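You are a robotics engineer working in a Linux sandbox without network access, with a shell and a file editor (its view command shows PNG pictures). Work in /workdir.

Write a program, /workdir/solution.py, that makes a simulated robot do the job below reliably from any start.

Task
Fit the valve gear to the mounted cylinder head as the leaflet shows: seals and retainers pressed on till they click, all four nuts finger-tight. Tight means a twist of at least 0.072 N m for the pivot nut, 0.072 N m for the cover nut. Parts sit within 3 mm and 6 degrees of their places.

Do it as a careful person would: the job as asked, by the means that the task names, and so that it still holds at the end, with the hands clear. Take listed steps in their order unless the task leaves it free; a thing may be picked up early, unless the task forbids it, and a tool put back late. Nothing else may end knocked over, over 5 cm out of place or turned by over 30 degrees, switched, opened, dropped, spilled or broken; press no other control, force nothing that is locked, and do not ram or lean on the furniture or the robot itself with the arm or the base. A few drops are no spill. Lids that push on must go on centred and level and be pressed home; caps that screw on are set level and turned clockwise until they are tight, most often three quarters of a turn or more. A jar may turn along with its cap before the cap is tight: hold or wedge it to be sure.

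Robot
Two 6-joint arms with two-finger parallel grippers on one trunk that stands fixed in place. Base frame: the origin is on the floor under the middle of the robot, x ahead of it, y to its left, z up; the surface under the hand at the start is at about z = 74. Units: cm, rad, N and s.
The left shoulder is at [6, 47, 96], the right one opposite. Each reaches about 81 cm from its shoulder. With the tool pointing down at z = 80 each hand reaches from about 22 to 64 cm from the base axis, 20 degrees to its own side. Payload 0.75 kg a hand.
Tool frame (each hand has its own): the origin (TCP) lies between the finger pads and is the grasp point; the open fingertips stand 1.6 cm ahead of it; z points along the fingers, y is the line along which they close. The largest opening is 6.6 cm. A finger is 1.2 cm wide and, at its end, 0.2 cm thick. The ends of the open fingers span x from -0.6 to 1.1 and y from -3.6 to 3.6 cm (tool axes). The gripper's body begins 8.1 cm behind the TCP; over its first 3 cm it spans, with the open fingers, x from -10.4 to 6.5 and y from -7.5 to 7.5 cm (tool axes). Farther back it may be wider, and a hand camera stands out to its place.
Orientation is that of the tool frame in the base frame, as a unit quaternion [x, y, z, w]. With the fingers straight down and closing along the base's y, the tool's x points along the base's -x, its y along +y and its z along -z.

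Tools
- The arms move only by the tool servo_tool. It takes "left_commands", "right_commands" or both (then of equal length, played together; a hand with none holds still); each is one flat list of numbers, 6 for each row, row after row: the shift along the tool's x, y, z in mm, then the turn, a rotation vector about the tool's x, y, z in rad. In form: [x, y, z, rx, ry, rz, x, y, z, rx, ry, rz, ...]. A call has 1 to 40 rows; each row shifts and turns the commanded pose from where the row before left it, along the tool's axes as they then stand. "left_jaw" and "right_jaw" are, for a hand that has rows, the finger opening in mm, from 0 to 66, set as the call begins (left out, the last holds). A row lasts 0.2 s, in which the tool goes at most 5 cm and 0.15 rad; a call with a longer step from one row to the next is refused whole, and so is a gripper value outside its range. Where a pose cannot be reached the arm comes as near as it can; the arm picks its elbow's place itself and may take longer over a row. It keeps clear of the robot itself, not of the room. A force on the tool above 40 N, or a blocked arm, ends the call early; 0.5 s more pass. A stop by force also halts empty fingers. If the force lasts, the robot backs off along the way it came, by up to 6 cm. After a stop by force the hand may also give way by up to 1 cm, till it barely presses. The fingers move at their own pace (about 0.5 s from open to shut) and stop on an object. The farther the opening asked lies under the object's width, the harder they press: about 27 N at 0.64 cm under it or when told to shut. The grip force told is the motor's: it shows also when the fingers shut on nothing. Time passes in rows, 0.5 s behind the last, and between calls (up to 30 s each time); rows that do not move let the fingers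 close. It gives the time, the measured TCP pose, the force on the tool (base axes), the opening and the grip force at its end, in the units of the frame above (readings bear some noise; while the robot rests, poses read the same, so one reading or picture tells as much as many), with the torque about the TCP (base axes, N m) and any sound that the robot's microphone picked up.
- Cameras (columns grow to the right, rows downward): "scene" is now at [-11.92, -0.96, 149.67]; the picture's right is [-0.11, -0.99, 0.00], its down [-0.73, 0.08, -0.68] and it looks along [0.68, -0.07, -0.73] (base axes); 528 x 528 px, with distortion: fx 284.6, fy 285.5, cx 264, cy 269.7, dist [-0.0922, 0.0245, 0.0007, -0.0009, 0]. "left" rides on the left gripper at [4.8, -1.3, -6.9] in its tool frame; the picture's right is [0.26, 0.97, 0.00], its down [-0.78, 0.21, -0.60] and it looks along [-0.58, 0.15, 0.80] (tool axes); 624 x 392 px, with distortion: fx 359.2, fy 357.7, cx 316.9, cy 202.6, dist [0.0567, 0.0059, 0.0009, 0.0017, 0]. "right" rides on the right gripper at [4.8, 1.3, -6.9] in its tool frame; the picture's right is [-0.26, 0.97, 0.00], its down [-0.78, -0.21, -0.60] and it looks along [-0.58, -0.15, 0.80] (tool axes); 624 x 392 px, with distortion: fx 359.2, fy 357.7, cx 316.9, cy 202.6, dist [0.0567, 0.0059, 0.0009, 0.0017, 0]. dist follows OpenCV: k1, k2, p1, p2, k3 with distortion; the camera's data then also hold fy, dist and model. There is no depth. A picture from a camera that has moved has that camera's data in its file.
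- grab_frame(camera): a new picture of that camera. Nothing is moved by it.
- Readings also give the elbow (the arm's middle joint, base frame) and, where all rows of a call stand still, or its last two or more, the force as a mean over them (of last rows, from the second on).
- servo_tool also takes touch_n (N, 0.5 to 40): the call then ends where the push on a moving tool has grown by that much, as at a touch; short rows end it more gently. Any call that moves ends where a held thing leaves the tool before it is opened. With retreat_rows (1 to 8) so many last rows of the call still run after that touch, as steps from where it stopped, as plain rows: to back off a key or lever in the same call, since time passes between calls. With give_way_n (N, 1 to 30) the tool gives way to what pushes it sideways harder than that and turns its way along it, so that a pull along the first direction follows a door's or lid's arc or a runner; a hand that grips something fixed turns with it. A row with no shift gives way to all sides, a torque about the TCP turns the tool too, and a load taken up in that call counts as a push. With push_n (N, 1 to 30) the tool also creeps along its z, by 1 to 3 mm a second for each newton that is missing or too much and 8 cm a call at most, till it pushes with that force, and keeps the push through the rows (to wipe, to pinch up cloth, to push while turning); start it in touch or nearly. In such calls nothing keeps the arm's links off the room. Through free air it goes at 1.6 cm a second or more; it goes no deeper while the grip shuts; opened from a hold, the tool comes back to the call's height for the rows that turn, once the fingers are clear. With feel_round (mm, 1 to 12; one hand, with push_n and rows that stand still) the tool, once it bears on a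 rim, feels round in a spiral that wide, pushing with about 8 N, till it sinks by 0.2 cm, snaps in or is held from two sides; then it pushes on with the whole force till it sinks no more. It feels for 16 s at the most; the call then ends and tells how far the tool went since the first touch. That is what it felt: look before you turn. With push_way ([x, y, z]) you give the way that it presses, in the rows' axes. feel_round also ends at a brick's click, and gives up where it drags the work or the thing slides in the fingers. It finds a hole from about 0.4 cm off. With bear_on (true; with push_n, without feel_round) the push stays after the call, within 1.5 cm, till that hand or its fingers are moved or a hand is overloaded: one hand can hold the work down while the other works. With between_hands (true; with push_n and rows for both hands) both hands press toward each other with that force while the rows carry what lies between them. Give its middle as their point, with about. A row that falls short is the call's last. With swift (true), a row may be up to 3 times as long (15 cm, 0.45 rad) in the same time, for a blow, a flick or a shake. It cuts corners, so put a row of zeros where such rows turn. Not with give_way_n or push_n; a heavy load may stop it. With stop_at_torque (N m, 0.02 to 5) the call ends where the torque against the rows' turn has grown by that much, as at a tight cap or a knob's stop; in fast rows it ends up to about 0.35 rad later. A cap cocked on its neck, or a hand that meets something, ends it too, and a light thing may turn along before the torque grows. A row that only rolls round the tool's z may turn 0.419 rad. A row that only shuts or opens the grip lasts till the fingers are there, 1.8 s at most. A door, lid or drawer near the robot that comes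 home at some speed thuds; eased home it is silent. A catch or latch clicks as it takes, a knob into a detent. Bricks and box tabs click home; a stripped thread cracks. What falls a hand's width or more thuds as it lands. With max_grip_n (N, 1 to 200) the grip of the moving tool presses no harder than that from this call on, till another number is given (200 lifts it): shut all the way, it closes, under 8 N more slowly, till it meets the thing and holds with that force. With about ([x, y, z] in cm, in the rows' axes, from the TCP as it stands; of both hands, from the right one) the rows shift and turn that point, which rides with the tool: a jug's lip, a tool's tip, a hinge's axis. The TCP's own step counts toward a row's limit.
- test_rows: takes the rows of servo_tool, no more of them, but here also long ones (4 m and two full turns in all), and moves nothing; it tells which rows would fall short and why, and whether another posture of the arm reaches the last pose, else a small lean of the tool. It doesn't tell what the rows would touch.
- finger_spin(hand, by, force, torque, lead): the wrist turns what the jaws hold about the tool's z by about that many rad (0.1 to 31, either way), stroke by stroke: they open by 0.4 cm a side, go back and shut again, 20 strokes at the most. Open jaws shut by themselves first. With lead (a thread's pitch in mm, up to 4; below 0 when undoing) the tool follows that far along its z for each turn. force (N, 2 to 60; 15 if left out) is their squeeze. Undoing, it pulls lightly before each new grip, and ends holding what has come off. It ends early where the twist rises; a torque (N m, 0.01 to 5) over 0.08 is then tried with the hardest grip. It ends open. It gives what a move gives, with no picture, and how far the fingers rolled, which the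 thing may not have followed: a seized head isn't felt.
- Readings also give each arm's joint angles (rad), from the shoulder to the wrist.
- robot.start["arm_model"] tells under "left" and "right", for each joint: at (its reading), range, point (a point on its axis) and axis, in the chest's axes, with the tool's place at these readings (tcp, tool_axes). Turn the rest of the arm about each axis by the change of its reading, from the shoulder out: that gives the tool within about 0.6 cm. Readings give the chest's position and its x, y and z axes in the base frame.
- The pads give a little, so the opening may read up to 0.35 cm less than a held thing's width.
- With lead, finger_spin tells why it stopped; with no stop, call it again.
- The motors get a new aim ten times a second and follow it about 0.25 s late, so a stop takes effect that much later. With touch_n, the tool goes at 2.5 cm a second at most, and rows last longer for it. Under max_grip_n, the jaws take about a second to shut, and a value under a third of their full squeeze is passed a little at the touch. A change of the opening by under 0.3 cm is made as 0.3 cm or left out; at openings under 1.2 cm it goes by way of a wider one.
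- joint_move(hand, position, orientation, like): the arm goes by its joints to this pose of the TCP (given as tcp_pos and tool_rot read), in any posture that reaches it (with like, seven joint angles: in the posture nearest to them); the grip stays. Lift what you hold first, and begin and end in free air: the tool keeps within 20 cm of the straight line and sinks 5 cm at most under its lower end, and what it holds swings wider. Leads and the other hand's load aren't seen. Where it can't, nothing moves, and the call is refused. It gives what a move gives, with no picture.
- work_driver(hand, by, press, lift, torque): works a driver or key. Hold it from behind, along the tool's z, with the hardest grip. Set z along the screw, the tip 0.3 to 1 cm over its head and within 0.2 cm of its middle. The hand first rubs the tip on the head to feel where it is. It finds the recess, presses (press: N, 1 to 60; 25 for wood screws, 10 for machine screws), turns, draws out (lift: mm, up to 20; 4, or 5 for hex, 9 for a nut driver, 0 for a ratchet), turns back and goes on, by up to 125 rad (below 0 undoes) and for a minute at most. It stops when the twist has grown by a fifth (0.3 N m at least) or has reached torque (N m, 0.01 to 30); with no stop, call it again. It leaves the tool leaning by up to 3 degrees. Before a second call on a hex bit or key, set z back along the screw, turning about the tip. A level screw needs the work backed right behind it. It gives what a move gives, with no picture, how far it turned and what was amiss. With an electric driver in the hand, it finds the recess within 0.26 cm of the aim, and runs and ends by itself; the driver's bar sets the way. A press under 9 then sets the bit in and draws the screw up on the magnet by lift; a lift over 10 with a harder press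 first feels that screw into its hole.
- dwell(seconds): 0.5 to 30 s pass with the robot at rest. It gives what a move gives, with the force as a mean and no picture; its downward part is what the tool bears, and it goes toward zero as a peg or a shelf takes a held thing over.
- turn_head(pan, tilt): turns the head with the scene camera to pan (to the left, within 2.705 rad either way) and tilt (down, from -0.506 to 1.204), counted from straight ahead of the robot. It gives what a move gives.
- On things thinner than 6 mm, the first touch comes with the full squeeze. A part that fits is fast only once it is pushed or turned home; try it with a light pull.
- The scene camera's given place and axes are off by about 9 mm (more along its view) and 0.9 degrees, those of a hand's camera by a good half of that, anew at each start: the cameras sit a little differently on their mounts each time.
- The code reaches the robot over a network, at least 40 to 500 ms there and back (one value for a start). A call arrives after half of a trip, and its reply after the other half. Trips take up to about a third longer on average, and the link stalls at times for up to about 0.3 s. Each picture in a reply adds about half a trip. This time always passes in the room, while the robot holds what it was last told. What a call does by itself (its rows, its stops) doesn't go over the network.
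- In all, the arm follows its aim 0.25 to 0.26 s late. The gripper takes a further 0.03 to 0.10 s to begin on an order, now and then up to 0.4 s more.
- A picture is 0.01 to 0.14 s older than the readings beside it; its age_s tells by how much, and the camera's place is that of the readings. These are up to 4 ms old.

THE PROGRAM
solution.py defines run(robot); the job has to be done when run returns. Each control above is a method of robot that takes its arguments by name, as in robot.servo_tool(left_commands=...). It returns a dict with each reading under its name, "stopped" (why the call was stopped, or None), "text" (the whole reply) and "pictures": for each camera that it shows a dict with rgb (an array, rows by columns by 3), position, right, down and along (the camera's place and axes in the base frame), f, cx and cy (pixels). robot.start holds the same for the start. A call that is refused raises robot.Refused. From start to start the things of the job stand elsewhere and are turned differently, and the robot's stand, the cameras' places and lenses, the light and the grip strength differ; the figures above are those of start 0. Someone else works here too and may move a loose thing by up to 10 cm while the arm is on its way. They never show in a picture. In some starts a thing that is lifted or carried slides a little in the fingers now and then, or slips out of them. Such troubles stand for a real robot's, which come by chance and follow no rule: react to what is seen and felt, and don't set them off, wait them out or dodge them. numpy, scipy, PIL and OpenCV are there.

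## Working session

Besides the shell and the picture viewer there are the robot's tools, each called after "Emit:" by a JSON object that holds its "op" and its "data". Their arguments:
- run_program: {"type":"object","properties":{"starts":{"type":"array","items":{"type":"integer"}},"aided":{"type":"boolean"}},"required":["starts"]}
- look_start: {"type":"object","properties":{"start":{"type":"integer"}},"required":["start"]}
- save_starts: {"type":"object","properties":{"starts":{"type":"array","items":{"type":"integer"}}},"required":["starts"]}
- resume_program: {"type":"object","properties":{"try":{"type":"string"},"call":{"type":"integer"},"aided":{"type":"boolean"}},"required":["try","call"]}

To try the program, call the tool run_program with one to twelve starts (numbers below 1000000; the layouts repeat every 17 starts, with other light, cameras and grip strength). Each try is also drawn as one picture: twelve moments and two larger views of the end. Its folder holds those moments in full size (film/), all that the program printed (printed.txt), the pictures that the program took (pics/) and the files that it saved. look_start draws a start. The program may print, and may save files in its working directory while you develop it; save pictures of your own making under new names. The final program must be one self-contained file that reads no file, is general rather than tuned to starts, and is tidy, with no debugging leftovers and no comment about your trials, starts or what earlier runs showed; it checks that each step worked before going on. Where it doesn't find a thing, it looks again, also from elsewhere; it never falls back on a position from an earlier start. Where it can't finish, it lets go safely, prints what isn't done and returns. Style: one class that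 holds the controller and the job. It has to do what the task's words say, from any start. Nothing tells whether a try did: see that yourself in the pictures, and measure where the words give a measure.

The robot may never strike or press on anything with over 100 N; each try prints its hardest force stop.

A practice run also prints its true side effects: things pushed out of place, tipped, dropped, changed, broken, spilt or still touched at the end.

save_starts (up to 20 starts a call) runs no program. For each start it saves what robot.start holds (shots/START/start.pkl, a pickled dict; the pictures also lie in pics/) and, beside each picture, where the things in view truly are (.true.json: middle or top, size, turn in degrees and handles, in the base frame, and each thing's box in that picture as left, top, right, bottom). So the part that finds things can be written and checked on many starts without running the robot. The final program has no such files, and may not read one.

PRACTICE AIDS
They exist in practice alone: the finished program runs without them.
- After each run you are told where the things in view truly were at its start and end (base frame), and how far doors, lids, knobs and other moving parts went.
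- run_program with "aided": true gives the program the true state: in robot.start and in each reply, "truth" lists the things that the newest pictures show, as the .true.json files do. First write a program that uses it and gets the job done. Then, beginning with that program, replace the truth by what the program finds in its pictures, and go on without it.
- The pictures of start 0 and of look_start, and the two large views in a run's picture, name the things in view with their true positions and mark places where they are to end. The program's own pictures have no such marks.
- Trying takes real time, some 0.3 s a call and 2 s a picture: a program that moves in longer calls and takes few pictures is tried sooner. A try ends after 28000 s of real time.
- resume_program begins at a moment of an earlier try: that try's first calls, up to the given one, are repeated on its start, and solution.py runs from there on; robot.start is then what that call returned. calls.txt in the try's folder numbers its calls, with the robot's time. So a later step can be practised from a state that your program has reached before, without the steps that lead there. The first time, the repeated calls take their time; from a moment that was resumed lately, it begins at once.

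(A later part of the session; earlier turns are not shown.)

```bash
cd /workdir; sed -n 88,125p src/b_view.py; cat src/d_arm.py src/e_drive.py
```

```text
    return (np.take_along_axis(spots, best, 1),
            np.take_along_axis(clear, best, 1) * (strength / np.maximum(strength[:, :1], 1e-6)) ** 0.25)


def match(spots, clear, moved, width):
    """Each sample's share of belief in the edges near it, their mean offset, and its best agreement."""
    belief = clear * np.exp(-0.5 * ((spots - moved[..., None]) / width) ** 2)
    total = belief.sum(-1)
    return total / (total + 0.25), np.sum(belief * spots, -1) / (total + 1e-12), belief.max(-1)


def fit(view, form, prior, spread, others=(), reach=8.0, start=None, tries=24, margin=0.06):
    """A shape's pose as a picture shows it, kept near a prior pose by the given spreads."""
    spread = np.asarray(spread, float)
    cover = np.diag(spread ** 2) if spread.ndim == 1 else spread
    stiffness, place = np.linalg.inv(cover), prior if start is None else start
    for width_of_search in (reach, min(reach, 4.0), 2.5):
        edge = outline(view, form, place, others, margin)
        length = edge.weights.sum()
        if length < 3:
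            return Record(pose=prior, measured=prior, score=0.0, length=0.0, info=np.zeros((6, 6)), surprise=0.0)
        spots, clear = edges_near(view, edge, width_of_search + 1)
        jacobian, home = edge.jacobian, step_between(place, prior)
        weights = edge.weights * min(0.6, 60 / length)
        motion = jacobian.T @ (jacobian * edge.weights[:, None]) / length
        root = np.linalg.cholesky(np.linalg.inv(stiffness + motion * 10 / width_of_search ** 2))
        steps = np.vstack([np.zeros(6), np.random.default_rng(0).normal(size=(tries - 1, 6)) @ root.T])
        for width in np.repeat(np.geomspace(max(width_of_search / 3.5, 0.9), 0.7, 5), 2):
            share, target, _ = match(spots, clear, steps @ jacobian.T, width)
            weighted = jacobian * (share * weights / width ** 2)[..., None]
            info = weighted.transpose(0, 2, 1) @ jacobian
            pull = np.einsum("hni,hn->hi", weighted, target) + stiffness @ home
            steps = np.linalg.solve(info + stiffness, pull[..., None])[..., 0]
        agree = match(spots, clear, steps @ jacobian.T, 0.9)[2]
        best = np.argmax(agree @ weights - 0.25 * np.sum((steps - home) @ stiffness * (steps - home), 1))
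        place, tries = nudged(place, steps[best]), 1
    away = step_between(prior, place)
    unbiased = nudged(place, np.linalg.solve(info[best] + 0.3 * stiffness, stiffness @ away))


# -------------------------------------------------------------------------- kinematics

JOINTS = [0, 1, 3, 4, 5, 6]


def about_y(angle):
    c, s = math.cos(angle), math.sin(angle)
    return np.array([[c, 0, s], [0, 1, 0], [-s, 0, c]])


def about_z(angle):
    c, s = math.cos(angle), math.sin(angle)
    return np.array([[c, -s, 0], [s, c, 0], [0, 0, 1]])


def links_of(model, chest):
    """An arm's measures, from the robot's own model of it."""
    at, points = np.array(model["at"])[JOINTS], np.array(model["point"])[JOINTS] + chest
    side = np.sign(model["axis"][0][2])
    upper = about_y(-at[1]) @ about_z(-side * at[0]) @ (points[2] - points[1])
    return Record(shoulder=points[1], upper=upper * [1, 0, 1], fore=norm(points[4] - points[2]),
                  hand=norm(model["tcp"] + chest - points[4]), signs=np.array([side, 1, 1, side, 1, side]),
                  limits=np.array(model["range"])[JOINTS])


def forward(links, q, full=False):
    """The tool's pose at these joint angles; in full, also a point on each joint's axis, and the axes."""
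    waist = about_z(q[0])
    fore = waist @ about_y(q[1] + q[2])
    rolled = fore @ about_z(q[3])
    axes = rolled @ about_y(q[4]) @ about_z(q[5])
    elbow = links.shoulder + waist @ about_y(q[1]) @ links.upper
    wrist = elbow + fore[:, 2] * links.fore
    tool = pose(wrist + axes[:, 2] * links.hand, axes=axes)
    if not full:
        return tool
    return (tool, np.array([links.shoulder, links.shoulder, elbow, wrist, wrist, wrist]),
            np.array([UP, waist[:, 1], waist[:, 1], fore[:, 2], rolled[:, 1], axes[:, 2]]))


def jacobian_of(links, q):
    tool, points, axes = forward(links, q, True)
    return np.vstack([np.cross(axes, tool[:3, 3] - points).T, axes.T])


def inverse(links, tool, bend=1):
    """The joint angles for a tool pose, with the wrist bent this way, or None out of reach."""
    wrist = tool[:3, 3] - tool[:3, 2] * links.hand - links.shoulder
    upper, fore, distance = norm(links.upper), links.fore, norm(wrist)
    if not 12 < distance < upper + fore:
        return None
    crook = math.atan2(links.upper[0], links.upper[2])
    lift = math.acos((distance ** 2 + upper ** 2 - fore ** 2) / (2 * distance * upper))
    a, b = bearing(wrist), math.acos(wrist[2] / distance) - lift - crook
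    c = math.acos((distance ** 2 - upper ** 2 - fore ** 2) / (2 * upper * fore)) + crook
    rest = (about_z(a) @ about_y(b + c)).T @ tool[:3, :3]
    return np.array([a, b, c, math.atan2(bend * rest[1, 2], bend * rest[0, 2]), bend * lean_of(rest),
                     math.atan2(bend * rest[2, 1], -bend * rest[2, 0])])


def weight_on(links, q):
    """Roughly the torque (N m) that the arm's own weight puts on each joint."""
    tool, points, axes = forward(links, q, True)
    masses = [(0.8, (points[1] + points[2]) / 2, 2), (0.9, (points[2] + 2 * points[3]) / 3, 3),
              (0.9, apply(tool, [-1, 0, -10]), 6)]
    return sum(np.sum(axes * np.cross(middle - points, -0.098 * mass * UP), 1) * (np.arange(6) < count)
               for mass, middle, count in masses)


def tool_axes(heading, tilt, over):
    """The fingers down and tilted toward the heading, with the camera over them or under them."""
    return about_z(heading) @ about_y(math.pi - tilt) @ about_z(math.pi * over)


def carried_to(point, origin):
    """How a small shift and turn about the origin moves a pose that lies at the point."""
    out = np.eye(6)
    out[:3, 3:] = np.cross(np.eye(3), point - origin).T
    return out


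def spread_along(axes, spread):
    """The covariance, in base axes, of shifts and turns with these spreads along the given axes."""
    both = np.kron(np.eye(2), axes[:3, :3]) * spread
    return both @ both.T


# ----------------------------------------------------------------------------- the job

# A joint trails its command by bias + way * play + load * sag + way * |load| * drag (degrees, N m).
LAG = np.array([[0, 0.14, 0, 0], [0, 0.45, -0.13, 0.06], [0, 0.42, -0.05, 0], [0, 0.15, -0.6, 0], [0, 0.2, -0.3, 0],
                [0, 0.12, 0, 0]]) * DEG
LAG_SPREAD = np.array([[0.1, 0.05, 0, 0], [0.4, 0.25, 0.04, 0.03], [0.3, 0.2, 0.06, 0.02], [0.15, 0.05, 0.3, 0],
                       [0.2, 0.08, 0.3, 0], [0.2, 0.05, 0, 0]]) * DEG
LAG_NOISE = np.array([0.06, 0.1, 0.13, 0.12, 0.13, 0.14]) * DEG
COMMAND_NOISE = np.repeat([0.07, 0.15 * DEG], 3)
GIVE = np.array([0.33, 0.33, 0.3, 0.6, 0.55, 1.0]) * DEG

# What the readings miss: six joint offsets, three joints' bending, the base's place, the hand's seat.
ERROR_SPREAD = np.r_[np.array([1.2, 1.2, 1.5, 4, 4, 5, 0.05, 0.1, 0.3]) * DEG, [0.15] * 3, [0.08] * 3, [0.3 * DEG] * 3]
BENDING = [1, 2, 4]

# The hands keep ahead of this x while they are below this z.
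TRUNK = (18.2, 86.3)


class Trouble(Exception):
    pass


class ValveGearJob:
    """Drives both arms by their cameras and fits the valve gear, part by part."""

    def __init__(self, robot):
        self.robot, self.reply, self.sounds = robot, robot.start, []
        self.forms = part_forms()
        self.clouds = {name: cloud_of(form) for name, form in self.forms.items()}
        self.shell = cloud_of(shape(fingers_form(6.6, True).solids[-4:]), 1.5)
        self.things, self.sightings, self.seats, self.head, self.lost_at = [], [], assembly(), None, None
        self.shunned, self.tried = collections.Counter(), None
        self.arms = [self.new_arm(name, 18 * k) for k, name in enumerate(("left", "right"))]
        self.belief = np.diag(np.tile(ERROR_SPREAD, 2) ** 2)
        self.take_in(robot.start)

    def new_arm(self, name, first):
        start = self.robot.start
        links = links_of(start["arm_model"][name], np.array(start["chest position"]))
        mount = inv(self.read_pose(start, name)) @ view_of(start["pictures"][name]).read
        return Record(name=name, links=links, side=np.sign(links.shoulder[1]), mount=mount, error=np.zeros(18),
                      slots=np.arange(first, first + 18), lag=LAG.copy(), lag_cover=[np.diag(s ** 2) for s in LAG_SPREAD],
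                      aim=None, command=None, way=np.zeros(6), synced=False, holds=None, parked=False, bench=np.array([150.0, 120.0, 84.0]))

    # ------------------------------------------------------------------------ readings

    @staticmethod
    def read_pose(reply, name):
        return pose(reply[name + "_tcp_pos"], axes=Rotation.from_quat(reply[name + "_tool_rot"]).as_matrix())

    def call(self, control, **arguments):
        try:
            reply = getattr(self.robot, control)(**arguments)
        except self.robot.Refused as refusal:
            raise Trouble(f"the robot refused a call ({refusal})") from refusal
        self.take_in(reply)
        return reply

    def take_in(self, reply):
        self.reply = reply
        self.sounds += [word for word in ("click", "snap", "thud", "crack") if word in reply["text"]]
        weights = np.repeat([100, 700], 3)
        for arm in self.arms:
            q = np.array(reply[arm.name + "_joint angles"])[JOINTS] * arm.links.signs
            miss = step_between(forward(arm.links, q), self.read_pose(reply, arm.name)) * weights
            rates = jacobian_of(arm.links, q) * weights[:, None]
            arm.q = q + np.linalg.solve(rates.T @ rates + np.eye(6) * 1500 ** 2, rates.T @ miss)
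            arm.opening, arm.squeeze = reply[arm.name + "_grip_width"], reply[arm.name + "_finger_force"]
            arm.force = np.array(reply.get(arm.name + "_mean force", reply[arm.name + "_contact_force"]))

    # ------------------------------------------------------------- where the hands truly are

    @staticmethod
    def joint_error(arm, q):
        error = arm.error[:6].copy()
        error[BENDING] += arm.error[6:9] * weight_on(arm.links, q)[BENDING]
        return error

    def tool(self, arm, q=None):
        q = arm.q if q is None else q
        place = shifted(forward(arm.links, q + self.joint_error(arm, q)), arm.error[9:12])
        return place @ nudged(np.eye(4), arm.error[12:])

    def joints_for(self, arm, tool):
        """The joint readings at which the tool truly has this pose, or None if there are none."""
        q = inverse(arm.links, shifted(tool @ inv(nudged(np.eye(4), arm.error[12:])), -arm.error[9:12]))
        if q is not None:
            q = wrap(q - self.joint_error(arm, q - arm.error[:6]))
            if np.all((q > arm.links.limits[:, 0] + 0.02) & (q < arm.links.limits[:, 1] - 0.02)) and q[2] > 0.33:
                return q
        return None

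    def error_rates(self, arm, q, point):
        """How a pose seen at this point moves with each of the arm's errors."""
        tool, points, axes = forward(arm.links, q + self.joint_error(arm, q), True)
        joints = np.vstack([np.cross(axes, point - points).T, axes.T])
        return np.c_[joints, (joints * weight_on(arm.links, q))[:, BENDING], np.eye(6)[:, :3],
                     carried_to(point, tool[:3, 3]) @ np.kron(np.eye(2), tool[:3, :3])]

    # ------------------------------------------------------------------------- motion

    @staticmethod
    def lag_terms(arm, q, way):
        load = weight_on(arm.links, q)
        return np.c_[np.ones(6), way, load, way * np.abs(load)]

    def lag_at(self, arm, q, way):
        return np.sum(arm.lag * self.lag_terms(arm, q, way), 1)

    def learn_lag(self, arm, distance):
        """After a move through free air, updates how far each joint trails its command."""
        terms = self.lag_terms(arm, arm.q, arm.way)
        noise = LAG_NOISE ** 2 + np.linalg.pinv(jacobian_of(arm.links, arm.q)) ** 2 @ COMMAND_NOISE ** 2
        for j, cover in enumerate(arm.lag_cover):
            cover[0, 0] += (LAG_NOISE[j] * (0.2 + 0.04 * min(distance, 25))) ** 2
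            if abs(arm.way[j]) > 0.95:
                gain = cover @ terms[j] / (terms[j] @ cover @ terms[j] + noise[j])
                arm.lag[j] += gain * np.clip(arm.aim[j] - arm.q[j] - arm.lag[j] @ terms[j], -1.5 * DEG, 1.5 * DEG)
                cover -= np.outer(gain, terms[j] @ cover)
        arm.lag[:, 1] = arm.lag[:, 1].clip(0.3 * LAG[:, 1], 2.5 * LAG[:, 1])

    def sync(self, arm, q=None):
        """Commands the arm by an absolute pose, so that its command is known exactly again."""
        q = arm.q + self.lag_at(arm, arm.q, np.zeros(6)) if q is None else q
        place, arm.synced = forward(arm.links, q), True
        self.call("joint_move", hand=arm.name, position=place[:3, 3].tolist(),
                  orientation=Rotation.from_matrix(place[:3, :3]).as_quat().tolist(),
                  like=np.insert(q * arm.links.signs, 2, 0).tolist())
        arm.aim, arm.command = q, place

    def send(self, arm, aims, opening=None, **options):
        """Plays joint commands, a row each; tells whether they ran through."""
        rows = []
        for aim in aims:
            start, goal = arm.command, forward(arm.links, aim)
            step = step_between(start, goal)
            count = int(max(norm(step[:3]) / 4.8, norm(step[3:]) / 0.145)) + 1
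            for k in range(count):
                rest = inv(arm.command) @ nudged(start, step * (k + 1) / count)
                shift, swing = np.round(rest[:3, 3], 2), np.round(turn_vector(rest), 3)
                rows.append([*shift * 10, *swing])
                arm.command = arm.command @ pose(shift, axes=turn(swing))
        if opening is not None:
            options[arm.name + "_jaw"] = float(np.clip(opening * 10, 0, 66))
        arm.aim, arm.parked = aims[-1], False
        for first in range(0, len(rows), 40):
            reply = self.call("servo_tool", **{arm.name + "_commands": np.ravel(rows[first:first + 40]).tolist()}, **options)
            stopped = reply["stopped"] or "commanded pose" in reply["text"]
            if stopped:
                arm.aim, arm.command, arm.synced = arm.q.copy(), forward(arm.links, arm.q), False
                for cover, noise in zip(arm.lag_cover, LAG_NOISE):
                    cover[0, 0] += (4 * noise) ** 2
            if arm.holds and ("left the tool" in reply["text"] or arm.opening < 0.4 * arm.holds.hold.width):
                raise Trouble(f"the {arm.holds.thing.name} has left the fingers")
            if stopped:
                return False
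        return True

    def glide(self, arm, path, speed=4.0, free=True, push=None, pause=0, **options):
        """Moves through joint waypoints, leading each joint by its lag; speed is in cm a row."""
        path = np.array([arm.q, *path])
        poses = [forward(arm.links, q) for q in path]
        steps = np.array([step_between(a, b) for a, b in zip(poses, poses[1:])])
        lengths = np.max([np.linalg.norm(steps[:, :3], axis=1), np.linalg.norm(steps[:, 3:], axis=1) * 28,
                          np.abs(np.diff(path, axis=0)).max(1) * 24], 0)
        marks = np.r_[0, np.cumsum(lengths + 1e-9)]
        count = int(marks[-1] / speed + (2.5 if marks[-1] > 2 * speed else 1.0))
        pace = np.minimum(np.minimum(np.arange(count) + 0.6, count - np.arange(count) - 0.4), 2)
        middle, edge = self.lag_at(arm, arm.q, np.zeros(6)), self.lag_at(arm, arm.q, np.ones(6))
        moving = np.ptp(path, axis=0) > 0.35 * LAG_NOISE
        way, last, aims = ((arm.aim - arm.q - middle) / (edge - middle)).clip(-1, 1), arm.q, []
        for mark in np.cumsum(pace) / pace.sum() * marks[-1]:
            q = np.array([np.interp(mark, marks, column) for column in path.T])
            way, last, lead = (way + (q - last) / (0.2 * LAG_NOISE)).clip(-1, 1) * moving, q, 0
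            if push is not None:
                lead = GIVE * (jacobian_of(arm.links, q)[:3].T @ push) / 100
                way = (lead / (0.1 * DEG)).clip(-1, 1)
            aims.append(q + self.lag_at(arm, q, way) + lead)
        arm.way = way
        done = self.send(arm, [arm.aim] * pause + aims, **options)
        if free and push is None:
            if not done:
                raise Trouble("the arm was stopped on its way")
            self.learn_lag(arm, marks[-1])
        return done

    def line(self, arm, goals, start=None):
        """Joint waypoints along straight lines through the tool poses, or None if they leave the reach."""
        here, path = self.tool(arm) if start is None else start, []
        for goal in goals:
            step = step_between(here, goal)
            count = int(max(norm(step[:3]) / 1.0, norm(step[3:]) / 0.1)) + 1
            path += [self.joints_for(arm, blend(here, goal, (k + 1) / count)) for k in range(count)]
            here = goal
        if any(q is None for q in path) or np.abs(np.diff([path[0], *path], axis=0)).max() > 0.8:
            return None
        return path

    def slide(self, arm, *goals, speed=1.5, **options):
        path = self.line(arm, goals)
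        if path is None:
            raise Trouble("a pose is out of reach")
        return self.glide(arm, path, speed, **options)

    def wiggle(self, arm, goal, radius, loops):
        """Moves to a pose while the wrist draws small circles."""
        end, count = self.joints_for(arm, goal), 8 * loops
        if end is None:
            raise Trouble("a pose is out of reach")
        path, angles = np.linspace(arm.q, end, count + 1)[1:], np.arange(1, count + 1) * math.pi / 4
        swing = radius / arm.links.hand * np.minimum(np.minimum(angles / 4, (angles[-1] - angles) / 2), 1)
        path[:, 3] += swing * np.sin(angles) / max(math.sin(end[4]), 0.4)
        path[:, 4] += swing * np.cos(angles)
        return self.glide(arm, path, max(radius, norm(step_between(self.tool(arm), goal)[:3]) / count), free=False)

    def settle(self, arm, goal, across, height, point=(0, 0, 1.4), turned=1.2 * DEG, tries=5, free=True):
        """Corrects the tool till a point that rides with it lies where the goal has it, asking less with each try."""
        for slack in 1.25 ** np.arange(tries):
            here = self.tool(arm)
            miss = (apply(goal, point) - apply(here, point)) / slack
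            if norm(miss[:2]) < across and abs(miss[2]) < height and norm(step_between(here, goal)[3:]) < turned * slack:
                return
            self.slide(arm, goal, speed=0.6, free=free)

    def grip(self, arm, opening, rows=3, **options):
        """Sets the fingers, with each joint commanded so that it stays where it is."""
        return self.send(arm, [arm.q + self.lag_at(arm, arm.q, np.zeros(6))] * rows, opening, **options)
```

```bash
cd /workdir; cat src/f_see.py src/g_plan.py
```

```text
    # ------------------------------------------------------------------------- seeing

    def look(self, arm):
        view = view_of(self.robot.grab_frame(camera=arm.name)["pictures"][arm.name])
        view.arm, view.q, view.opening = arm, arm.q.copy(), arm.opening
        view.held = [(fingers_form(round(arm.opening, 2)), inv(arm.mount))]
        view.pose, arm.view = self.tool(arm) @ arm.mount, view
        return view

    def find_mount(self, arm, views):
        """Finds the camera's place on the hand from the fingertips' outlines; tells whether they fit."""
        cover = spread_along(arm.mount, [0.7, 0.7, 1.2, *[0.6 * DEG] * 3])
        places = [pose(arm.mount[:3, 2] * shift) for shift in np.linspace(-2.2, 2.2, 19)]
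        shown = [(Record(**{**vars(view), "pose": arm.mount, "held": []}), fingers_form(round(view.opening, 2)))
                 for view in views]
        starts = [fit(view, form, np.eye(4), cover, start=start).pose
                  for view, form in shown for start in sweep(view, form, places, 90, keep=4)]
        fits = max(([fit(view, form, np.eye(4), cover, reach=5, start=start) for view, form in shown] for start in starts),
                   key=lambda row: sum(f.score for f in row))
        self.note("fingers", np.array([f.score for f in fits]), np.array([f.pose[2, 3] for f in fits]))
        if np.mean([f.score for f in fits]) < 0.55:
            return False
        info = np.linalg.inv(cover) + sum(f.info for f in fits)
        step = np.linalg.solve(info, sum(f.info @ step_between(np.eye(4), f.measured) for f in fits))
        arm.mount = inv(nudged(np.eye(4), step)) @ arm.mount
        for view in views:
            view.held = [(view.held[0][0], inv(arm.mount))]
            view.pose = self.tool(arm, view.q) @ arm.mount
        return True

    def new_thing(self, name, place, doubt=2.0, sure=1.0):
        """A thing that stands on the table about here."""
        loose = name == "gasket"
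        turned = 1e-3 if PERIOD[name] == 0 and abs(place[2, 2]) > 0.99 else 0.15
        spread = np.array([doubt, doubt, 0.4 if loose else 0.01, *[0.08 if loose else 0.001] * 2, turned])
        return Record(name=name, form=self.forms[name], pose=place, rest=place, spread=spread, slots=None, seat=None,
                      base=None, sure=sure)

    def forget(self, thing):
        """Strikes a thing, and what rests on it, from the list."""
        if thing:
            self.things = [other for other in self.things if other is not thing and other.base is not thing]
            if thing.seat:
                thing.seat.part = None

    def sight_noise(self, view, thing):
        """What the arm's play and a picture's blur add to a sighting, as a covariance."""
        eye, point = view.pose[:3, 3], thing.pose[:3, 3]
        rates = carried_to(point, self.tool(view.arm, view.q)[:3, 3]) * np.repeat([0.035, 0.1 * DEG], 3)
        ray, pixel = point - eye, norm(point - eye) / (view.f * thing.form.radius)
        depth = np.r_[ray * 0.5 * pixel, 0, 0, 0]
        return rates @ rates.T + np.outer(depth, depth) + np.diag(np.repeat([0, pixel], 3) ** 2)

    def doubt_of(self, view, thing):
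        """The covariance of the pose at which this view should show the thing."""
        rates = self.error_rates(view.arm, view.q, thing.pose[:3, 3])
        if thing.slots is None:
            cover = rates @ self.belief[np.ix_(view.arm.slots, view.arm.slots)] @ rates.T + np.diag(thing.spread ** 2)
        else:
            slots, rates = np.r_[view.arm.slots, thing.slots], np.c_[rates, -np.eye(6)]
            cover = rates @ self.belief[np.ix_(slots, slots)] @ rates.T
        return 2 * (cover + self.sight_noise(view, thing))

    def blockers(self, view, thing):
        """The things that may stand between the camera and this one."""
        eye, middle = view.pose[:3, 3], apply(thing.pose, thing.form.centre)
        out = []
        for other in self.things:
            to = apply(other.pose, other.form.centre) - eye
            along = np.clip(to @ unit(middle - eye), 0, norm(middle - eye))
            if other is not thing and norm(to - unit(middle - eye) * along) < other.form.radius + thing.form.radius:
                out.append((other.form, other.pose))
        return out

    def search(self, view, thing, cover):
        """The best fit of a thing's shape within its doubt."""
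        ray = apply(thing.pose, thing.form.centre) - view.pose[:3, 3]
        flat, size = np.eye(3) - np.outer(unit(ray), unit(ray)), thing.form.radius * view.f / norm(ray)
        across = math.sqrt(np.linalg.eigvalsh(flat @ cover[:3, :3] @ flat)[-1]) * view.f / norm(ray)
        depth = math.sqrt(unit(ray) @ cover[:3, :3] @ unit(ray))
        others, starts = self.blockers(view, thing), [thing.pose]
        if across > 4:
            shares = (0, -0.8, 0.8, -1.6, 1.6) if depth / norm(ray) * size > 2.5 else (0,)
            places = [shifted(thing.pose, unit(ray) * depth * share) for share in shares]
            starts = sweep(view, thing.form, places, min(2.5 * across + 4, 110), others)
        fits = [fit(view, thing.form, thing.pose, cover, others, min(8.0, 3 + 2 * across), start) for start in starts]
        return max(fits, key=lambda f: f.score * min(f.length, 12) / 12 - 0.004 * f.surprise ** 2)

    def sight(self, view, thing, least):
        """Looks for a thing where it is believed to be; a sighting corrects it and the arm's errors."""
        view.pose = self.tool(view.arm, view.q) @ view.arm.mount
        found = self.search(view, thing, self.doubt_of(view, thing))
        if found.score < least or found.length < 8 or found.surprise > 5:
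            return None
        self.record(view, thing, found)
        return found

    def record(self, view, thing, found):
        spin = np.r_[0, 0, 0, thing.pose[:3, 2]] * (PERIOD[thing.name] == 0)
        noise = self.sight_noise(view, thing) + np.outer(spin, spin) + np.eye(6) * 1e-9
        weight = found.info - found.info @ np.linalg.solve(found.info + np.linalg.inv(noise), found.info)
        if thing.slots is None:
            thing.pose = thing.rest = nudged(thing.rest, step_between(thing.rest, found.pose) * [1, 1, 0, 0, 0, 1])
            thing.spread = np.r_[5, 5, thing.spread[2:]]
        relative = inv(view.pose) @ found.pose
        self.sightings.append(Record(arm=view.arm, q=view.q, thing=thing, weight=weight,
                                     relative=inv(view.pose) @ found.measured))
        self.calibrate()
        view.pose = self.tool(view.arm, view.q) @ view.arm.mount
        found.pose = view.pose @ relative

    def calibrate(self):
        """Solves for the arms' errors and the things' poses that explain all sightings best."""
        things = list({id(s.thing): s.thing for s in self.sightings}.values())
        for k, thing in enumerate(things):
            thing.slots = np.arange(6) + 36 + 6 * k
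        stiffness = 1 / np.concatenate([ERROR_SPREAD, ERROR_SPREAD] + [thing.spread for thing in things]) ** 2
        for _ in range(6):
            info = np.diag(stiffness)
            pull = -stiffness * np.concatenate([arm.error for arm in self.arms]
                                               + [step_between(thing.rest, thing.pose) for thing in things])
            for s in self.sightings:
                seen = self.tool(s.arm, s.q) @ s.arm.mount @ s.relative
                miss = step_between(s.thing.pose, seen)
                slots, rates = np.r_[s.arm.slots, s.thing.slots], np.c_[self.error_rates(s.arm, s.q, seen[:3, 3]), -np.eye(6)]
                s.misfit = math.sqrt(max(miss @ s.weight @ miss, 0))
                weighted = rates.T @ s.weight * min(1, 4 / (s.misfit + 1e-9))
                info[np.ix_(slots, slots)] += weighted @ rates
                pull[slots] -= weighted @ miss
            self.belief = np.linalg.inv(info)
            step = self.belief @ pull
            for arm in self.arms:
                arm.error = arm.error + step[arm.slots]
            for thing in things:
                thing.pose = nudged(thing.pose, step[thing.slots])
            if step @ info @ step < 1:
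                break
        for thing in self.things:
            if thing.base:
                thing.pose = thing.base.pose @ thing.offset

    # ----------------------------------------------------------------------- planning

    def clearance(self, tool, opening, skip=None, load=None, limit=1.5):
        """How far the hand, and a (shape, pose in the hand) that it carries, keep from the things, table and trunk."""
        x, _, z = apply(tool, self.shell).T
        gap = min(limit, z.min() - TABLE - 0.6, np.maximum(x - TRUNK[0], z - TRUNK[1]).min())
        hand = fingers_form(round(min(opening, 6.6), 1), True)
        for form, place in [(hand, tool)] + ([(load[0], tool @ load[1])] if load else []):
            back, middle = inv(place), apply(place, form.centre)
            low = apply(place, form.corners)[:, 2].min()
            for thing in self.things:
                centre = apply(thing.pose, thing.form.centre)
                if thing is not skip and norm(centre - middle) < form.radius + thing.form.radius + limit:
                    cloud = self.clouds[thing.name]
                    cloud = cloud[cloud @ thing.pose[2, :3] > low - thing.pose[2, 3] - limit - 1]
                    gap = gap_to(form, apply(back @ thing.pose, cloud), gap)
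        return gap

    def strain(self, arm, *tools):
        """How ill a pose, and those that follow it in one motion, suit the arm; infinite out of reach."""
        worst, last = 0.0, None
        for tool in tools:
            q = self.joints_for(arm, tool)
            if (q is None or q[2] < 0.42 or q[4] < 0.2 or abs(q[5]) > 2.98
                    or (last is not None and np.abs(q - last).max() > 1.6)):
                return math.inf
            cost = (3 * (max(0.8 - q[2], 0) / 0.4) ** 2 + max(0.55 - q[4], 0) * 3 + max(abs(q[5]) - 2.8, 0) * 5
                    + 0.3 * abs(q[3]))
            worst, last = max(worst, cost if last is None else 0.6 * cost), q
        return worst

    @staticmethod
    def holds_of(name):
        """All the ways to hold a part: the tool's pose in its frame, and the pose, maybe askew, in which it is taken."""
        holds = []
        for (x, y, z, heading, width, cost), tilt, over in itertools.product(grips_of(name), np.arange(0, 51, 5) * DEG, (0, 1)):
            z = z if name == "gasket" else max(z, 0.56 * math.sin(tilt) + (0.2 if name == "cover nut" else 0.1))
            slant = abs(tilt - 30 * DEG) if over else tilt + 30 * DEG
            for skew in np.array([0, -15, 15, -30, 30] if x and PERIOD[name] > math.pi else [0]) * DEG:
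                holds.append(Record(place=hand_pose([x, y, z], heading, tilt, over), width=width,
                                    take=hand_pose([x, y, z], heading + skew, tilt, over),
                                    kind=(x, y, heading, over, round(tilt / (20 * DEG))),
                                    span=width / math.cos(skew) + 2.2 * abs(math.tan(skew)), slant=(slant / (30 * DEG)) ** 2,
                                    cost=cost + tilt + 4 * max(tilt - 35 * DEG, 0) + 7 * abs(skew)))
        return holds

    @staticmethod
    def turns_of(place, period):
        """The poses in which a thing of this symmetry looks as it does at the place."""
        step = period or 10 * DEG
        return [place @ pose(yaw=step * k) for k in range(round(2 * math.pi / step))]

    @staticmethod
    def dip_of(tool, opening):
        """By how much a pose has to be raised to keep the fingertips off the table."""
        return max(TABLE + 0.04 - apply(tool, fingers_form(round(opening, 1)).corners)[:, 2].min(), 0.0)

    @staticmethod
    def rise_of(thing):
        """How far a thing has to be lifted to come free."""
        if thing.seat:
            return max(TABLE + thing.seat.entry + 1.0 - thing.pose[2, 3], 1.8)
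        return 3.4 if thing.base else 1.8

    def stand_off(self, arm, tool, skip):
        """A pose behind and above a grasp from which the camera sees the thing, or None."""
        for back, up in ((5, 2), (4, 4), (6, 0.5), (2, 6), (3, 1.5)):
            place = shifted(tool, up * UP - back * tool[:3, 2])
            if self.strain(arm, tool, place) < math.inf and all(
                    self.clearance(blend(shifted(tool, 1.2 * UP), place, share), 2.5 + share, skip) > 0.4 for share in (1, 0.5)):
                return place
        return None

    def reach_cost(self, arm, thing, place, grip, width, least=0.14):
        """The cost of taking or leaving a thing at this place, with the tool at the pose grip in its frame."""
        dip = self.dip_of(place @ grip, width)
        tool, things = shifted(place @ grip, dip * UP), self.things
        self.things = [Record(**{**vars(thing), "pose": place})]
        own = self.clearance(tool, width + 0.7, limit=0.3)
        self.things = things
        if own < least - 0.02 or dip > 0.4:
            return math.inf
        gap = min(self.clearance(shifted(tool, up * UP), width + 0.9, thing) for up in (0, 1.2))
        if gap < least or self.stand_off(arm, tool, thing) is None:
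            return math.inf
        return 1.5 * max(1.2 - gap, 0) ** 2 + 3 * (0.3 - own) + 12 * dip

    def depth_for(self, place, grip, width, spot, thing=None):
        """How low the hand can take a part toward its seat, and the hand's least clearance on the way."""
        lowest, least, z, step = math.inf, 0.6, spot.entry + 1, 0.6
        while step > 0.1 and lowest > spot.leave:
            gap = self.clearance(shifted(place, (z - spot.place[2, 3]) * UP) @ grip, width + 0.4, thing, limit=0.6)
            if gap >= 0.14:
                lowest, least = z, min(least, gap)
            elif lowest == math.inf:
                break
            else:
                step /= 2
            z = max(lowest - step, spot.leave)
        return lowest, least

    def seat_cost(self, hold, place, spot, thing):
        lowest, least = self.depth_for(place, hold.place, hold.width, spot, thing)
        if lowest > max(min(spot.entry - 1.2, spot.gates[-1] - 0.4), spot.leave + 0.01):
            return math.inf
        for angle in (20, 40, 60) if "nut" in spot.name else ():
            turned = place @ pose(UP * (spot.leave - spot.place[2, 3]), -angle * DEG) @ hold.place
            least = min(least, self.clearance(turned, hold.width + 0.8, thing, limit=0.6))
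        return 0.6 * (lowest - spot.leave) + 2 * (0.6 - least) if least >= 0.14 else math.inf

    def choices(self, arm, grip, places, moves=(), rise=0.0):
        """Rows of (strain, pose), best first, for the places that the arm reaches, also after moves or a rise."""
        tools = np.array([move @ grip for move in (np.eye(4), *moves)])
        rows = [(self.strain(arm, *(place @ tools), *[shifted(place @ grip, rise * UP)] * bool(rise)), place) for place in places]
        return sorted([row for row in rows if row[0] < math.inf], key=lambda row: row[0])

    @staticmethod
    def cheapest(rows, extra):
        """The row of (cost, choice) that is best once a further, slowly reckoned cost is added."""
        best = (math.inf, None)
        for cost, choice in rows:
            if cost >= best[0] - 0.05:
                break
            best = min(best, (cost + extra(choice), choice), key=lambda row: row[0])
        return best

    @staticmethod
    def ranked(ways, rough, exact, count):
        """The best rows of (exact cost, way); a way's rough cost is no higher and quick to reckon."""
        rows = []
        for way in sorted(ways, key=rough):
            if rough(way) == math.inf or (len(rows) >= count and rough(way) > rows[count - 1][0]):
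                break
            rows = sorted(rows + [(exact(way), way)], key=lambda row: row[0])
        return [row for row in rows[:count] if row[0] < math.inf]

    def ways_for(self, thing):
        """For each arm and hold, the poses of the thing in which the arm reaches it."""
        starts = self.turns_of(thing.pose, PERIOD[thing.name])
        ways = [Record(arm=arm, hold=hold, take=None, taking=self.choices(arm, hold.take, starts, rise=self.rise_of(thing)))
                for arm in self.arms for hold in self.holds_of(thing.name)]
        for way in ways:
            way.hold.cost += 1.5 * self.shunned[way.arm.name, way.hold.kind]
            way.rough_take = way.taking[0][0] + way.hold.cost if way.taking else math.inf
        return ways

    def take_cost(self, thing, way):
        way.take = way.take or self.cheapest(way.taking,
                                             lambda at: self.reach_cost(way.arm, thing, at, way.hold.take, way.hold.span))
        return way.take[0] + way.hold.cost

    def takers(self, thing, ways, count):
        return self.ranked(ways, lambda way: way.rough_take, lambda way: self.take_cost(thing, way), count)

    def plan_carry(self, thing, spot, direct=True):
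        """How to take a thing on toward its seat: straight there, or first to a better place on the table."""
        ends, ways = self.turns_of(self.head.pose @ spot.place, spot.period), self.ways_for(thing)
        turns = [pose(UP, -angle * DEG) for angle in (30, 60) if "nut" in thing.name]
        fine = 0.1 if thing.name in ("gasket", "cover", "pivot nut", "cover nut") else 0.6
        for way in ways:
            way.fit, way.fitting = None, self.choices(way.arm, way.hold.place, ends, turns, spot.entry + 1.3 - spot.place[2, 3])
            way.rough_fit = way.fitting[0][0] + fine * way.hold.slant if way.fitting else math.inf

        def fit_cost(way):
            way.fit = way.fit or self.cheapest(way.fitting, lambda at: self.seat_cost(way.hold, at, spot, thing))
            return way.fit[0] + fine * way.hold.slant

        plan = None
        for cost, way in self.ranked(ways * direct, lambda w: w.rough_take + w.rough_fit,
                                     lambda w: self.take_cost(thing, w) + fit_cost(w), 1):
            plan = Record(cost=cost, arm=way.arm, hold=way.hold, start=way.take[1], end=way.fit[1], final=True)
        if plan and (plan.cost < 4.5 or thing.name == "gasket"):
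            return plan
        sides = [[way for way in ways if way.arm is arm] for arm in self.arms]
        takers = [row for side in sides for row in self.takers(thing, side, 10)]
        fitters = [row for side in sides * bool(takers)
                   for row in self.ranked(side, lambda w: w.rough_fit + w.hold.cost, lambda w: fit_cost(w) + w.hold.cost, 7)]
        return self.plan_stop(thing, takers, fitters, plan) if fitters else plan

    def plan_stop(self, thing, takers, fitters, plan):
        """Improves on a plan, if it can, by setting the thing down where a better hold can take it over."""
        rows = []
        for turns in self.free_poses(thing):
            legs = [sorted([(cost + strain, (way, at)) for cost, way in ways
                            for strain, at in self.choices(way.arm, way.hold.place, turns)[:3]], key=lambda leg: leg[0])
                    for ways in (takers, fitters)]
            if all(legs):
                rows.append((legs[0][0][0] + legs[1][0][0] + 2.5, legs))
        for rough, legs in sorted(rows, key=lambda row: row[0])[:80]:
            if plan and rough > plan.cost - 0.3:
                break
            best = [self.cheapest(side[:6], lambda leg: self.reach_cost(leg[0].arm, thing, leg[1], leg[0].hold.place,
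                                                                        leg[0].hold.width)) for side in legs]
            cost = best[0][0] + best[1][0] + 2.5
            if cost < (plan.cost if plan else math.inf):
                way, end = best[0][1]
                plan = Record(cost=cost, arm=way.arm, hold=way.hold, start=way.take[1], end=end, final=False)
        return plan

    def free_poses(self, thing, count=11):
        """Ways to stand a thing on roomy places of the bench, each as the poses in which it looks the same."""
        taken = np.vstack([apply(other.pose, self.clouds[other.name][::5]) for other in self.things if other is not thing])
        taken[:, 2] = TABLE + 0.1
        radius, rows, chosen = np.linalg.norm(thing.form.corners[:, :2], axis=1).max(), [], []
        for x, y in itertools.product(np.arange(radius - 23, 10, 1.5), np.arange(radius - 38, 38 - radius, 2)):
            place = apply(self.head.pose, [x, y, 0]) * [1, 1, 0] + TABLE * UP
            room = np.linalg.norm(taken - place, axis=1).min() - 0.75 * radius
            if room > 0.8 and max(-x, abs(y) - 5) > 9 + 0.7 * radius:
                rows.append((min(room, 4.0) - 0.08 * abs(place[1]) - 0.1 * abs(place[0] - 37), place))
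        for _, place in sorted(rows, key=lambda row: -row[0]):
            if len(chosen) < count and all(norm(place - other) > 4 for other in chosen):
                chosen.append(place)
        poses = [pose(place, yaw) for place in chosen for yaw in np.arange(0, PERIOD[thing.name] or 1e-3, 15 * DEG)]
        return [self.turns_of(place, PERIOD[thing.name] or 20 * DEG) for place in poses
                if gap_to(thing.form, apply(inv(place), taken), 1.0) > 0.8]

    def plan_press(self, spot):
        """The arm and the tool's axes for pressing a part home; a way that was tried before counts as worse."""
        rows = []
        for arm, heading, tilt, over in itertools.product(self.arms, np.arange(0, 360, 15), np.arange(0, 41, 5), (0, 1)):
            axes = tool_axes(heading * DEG, tilt * DEG, over)
            tools = [pressing_pose(spot, self.head.pose, axes, z) for z in (spot.place[2, 3], spot.entry + 1.2)]
            turning = norm(step_between(self.tool(arm), tools[0])[3:])
            cost = self.strain(arm, *tools) + 2 * tilt * DEG + 0.2 * turning + 0.5 * arm.parked
            rows.append((cost + 0.6 * self.shunned[arm.name, heading // 60], (arm, heading, tools[0])))

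        def crowding(choice):
            room = self.clearance(choice[2], PRESSED[spot.name][1] + 0.6, spot.part, limit=0.4)
            return 6 * (0.4 - room) if room > 0.1 else math.inf

        _, choice = self.cheapest(sorted(rows, key=lambda row: row[0]), crowding)
        if choice is None:
            raise Trouble(f"no hand can press the {spot.name}")
        self.shunned[choice[0].name, choice[1] // 60] += 1
        self.note("PRESS", choice[0].name, choice[1], 180 - lean_of(choice[2]) / DEG, _)
        return choice[0], choice[2][:3, :3]

    def plan_strokes(self, spot, width):
        """The arm, the hand's tilt and the range of headings for turning a nut on its stud."""
        best = (math.inf, None)
        for arm, tilt, over in itertools.product(self.arms, np.arange(0, 51, 5) * DEG, (0, 1)):
            headings = bearing(self.head.pose[:3, 3] - arm.links.shoulder) + np.arange(120, -121, -10) * DEG
            tools = [stroke_pose(spot, self.head.pose, spot.place[2, 3], heading, tilt, over) for heading in headings]
            costs = np.array([max(self.strain(arm, shifted(tool, up * UP)) for up in (0, 1)) for tool in tools])
            if np.sum(costs < math.inf) < 7 or tilt + costs.min() > best[0]:
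                continue
            for k in np.flatnonzero(costs < math.inf):
                room = self.clearance(tools[k], width + 0.9, spot.part, limit=0.5)
                costs[k] += 8 * (0.5 - room) if room > 0 else math.inf
            for steps, extra in ((12, 0.0), (6, 1.0)):
                for k in range(len(headings) - steps):
                    cost = costs[k:k + steps + 1].max() + extra + tilt + 0.5 * over
                    if cost < best[0] and self.line(arm, tools[k:k + steps + 1], tools[k]):
                        best = (cost, Record(arm=arm, tilt=tilt, over=over, first=headings[k], last=headings[k + steps]))
        if best[1] is None:
            raise Trouble(f"no hand can turn the {spot.name}")
        return best[1]

    def travel(self, arm, goal, opening=None):
        """Takes the hand to a pose through free air, over whatever stands between."""
        for other in self.arms:
            if other is not arm and not other.parked:
                self.park(other)
        end = None if goal is None else self.joints_for(arm, goal)
        if end is None:
            raise Trouble("a pose is out of reach")
        self.swing(arm, end, opening)

    def swing(self, arm, end, opening=None):
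        held = arm.holds
        skip, load = (held.thing, (held.thing.form, held.place)) if held else (None, None)
        width = max(arm.opening, opening or 0)

        def gap(q):
            return self.clearance(self.tool(arm, q), width, skip, load, 2.0)

        def raised(q, height):
            tool = self.tool(arm, q)
            rise = max(height - tool[2, 3], 0) / norm((tool[:3, 3] - arm.links.shoulder)[:2])
            return q - [0, min(rise, 0.5), 0, 0, -0.5 * min(rise, 0.5, arm.links.limits[4, 1] - 0.1 - q[4]), 0]

        far = norm(self.tool(arm, end)[:3, 3] - self.tool(arm)[:3, 3]) > 8 or np.abs(end - arm.q).max() > 0.5
        hang = held.thing.form.radius if held else 0
        needs, best = (gap(arm.q), gap(end)), (-math.inf, None)
        for height in TABLE + np.array([9 + hang if far else 0, 13, 17, 21, 25, 30, 35]):
            path = [arm.q, raised(arm.q, height), raised(end, height), end]
            counts = [int(np.abs(b - a).max() / 0.03) + 1 for a, b in zip(path, path[1:])]
            samples = np.vstack([np.linspace(a, b, n + 1)[1:] for a, b, n in zip(path, path[1:], counts)])
            worst = math.inf
            for q in samples[np.random.default_rng(0).permutation(len(samples))]:
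                need = min(1.5, *(0.7 * have + 12 * np.abs(q - at).max() for have, at in zip(needs, (arm.q, end))))
                worst = min(worst, gap(q) - need)
                if worst < min(best[0], 0):
                    break
            best = max(best, (worst, samples), key=lambda row: row[0])
            if worst >= 0:
                break
        if not arm.synced and needs[0] > 1.9:
            self.sync(arm)
        self.glide(arm, best[1], 4.0 if far else 2.0, opening=opening)

    def park(self, arm):
        self.swing(arm, self.joints_for(arm, pose([27, 44 * arm.side, 108], axes=tool_axes(0, 0, 0))))
        arm.parked = True
```

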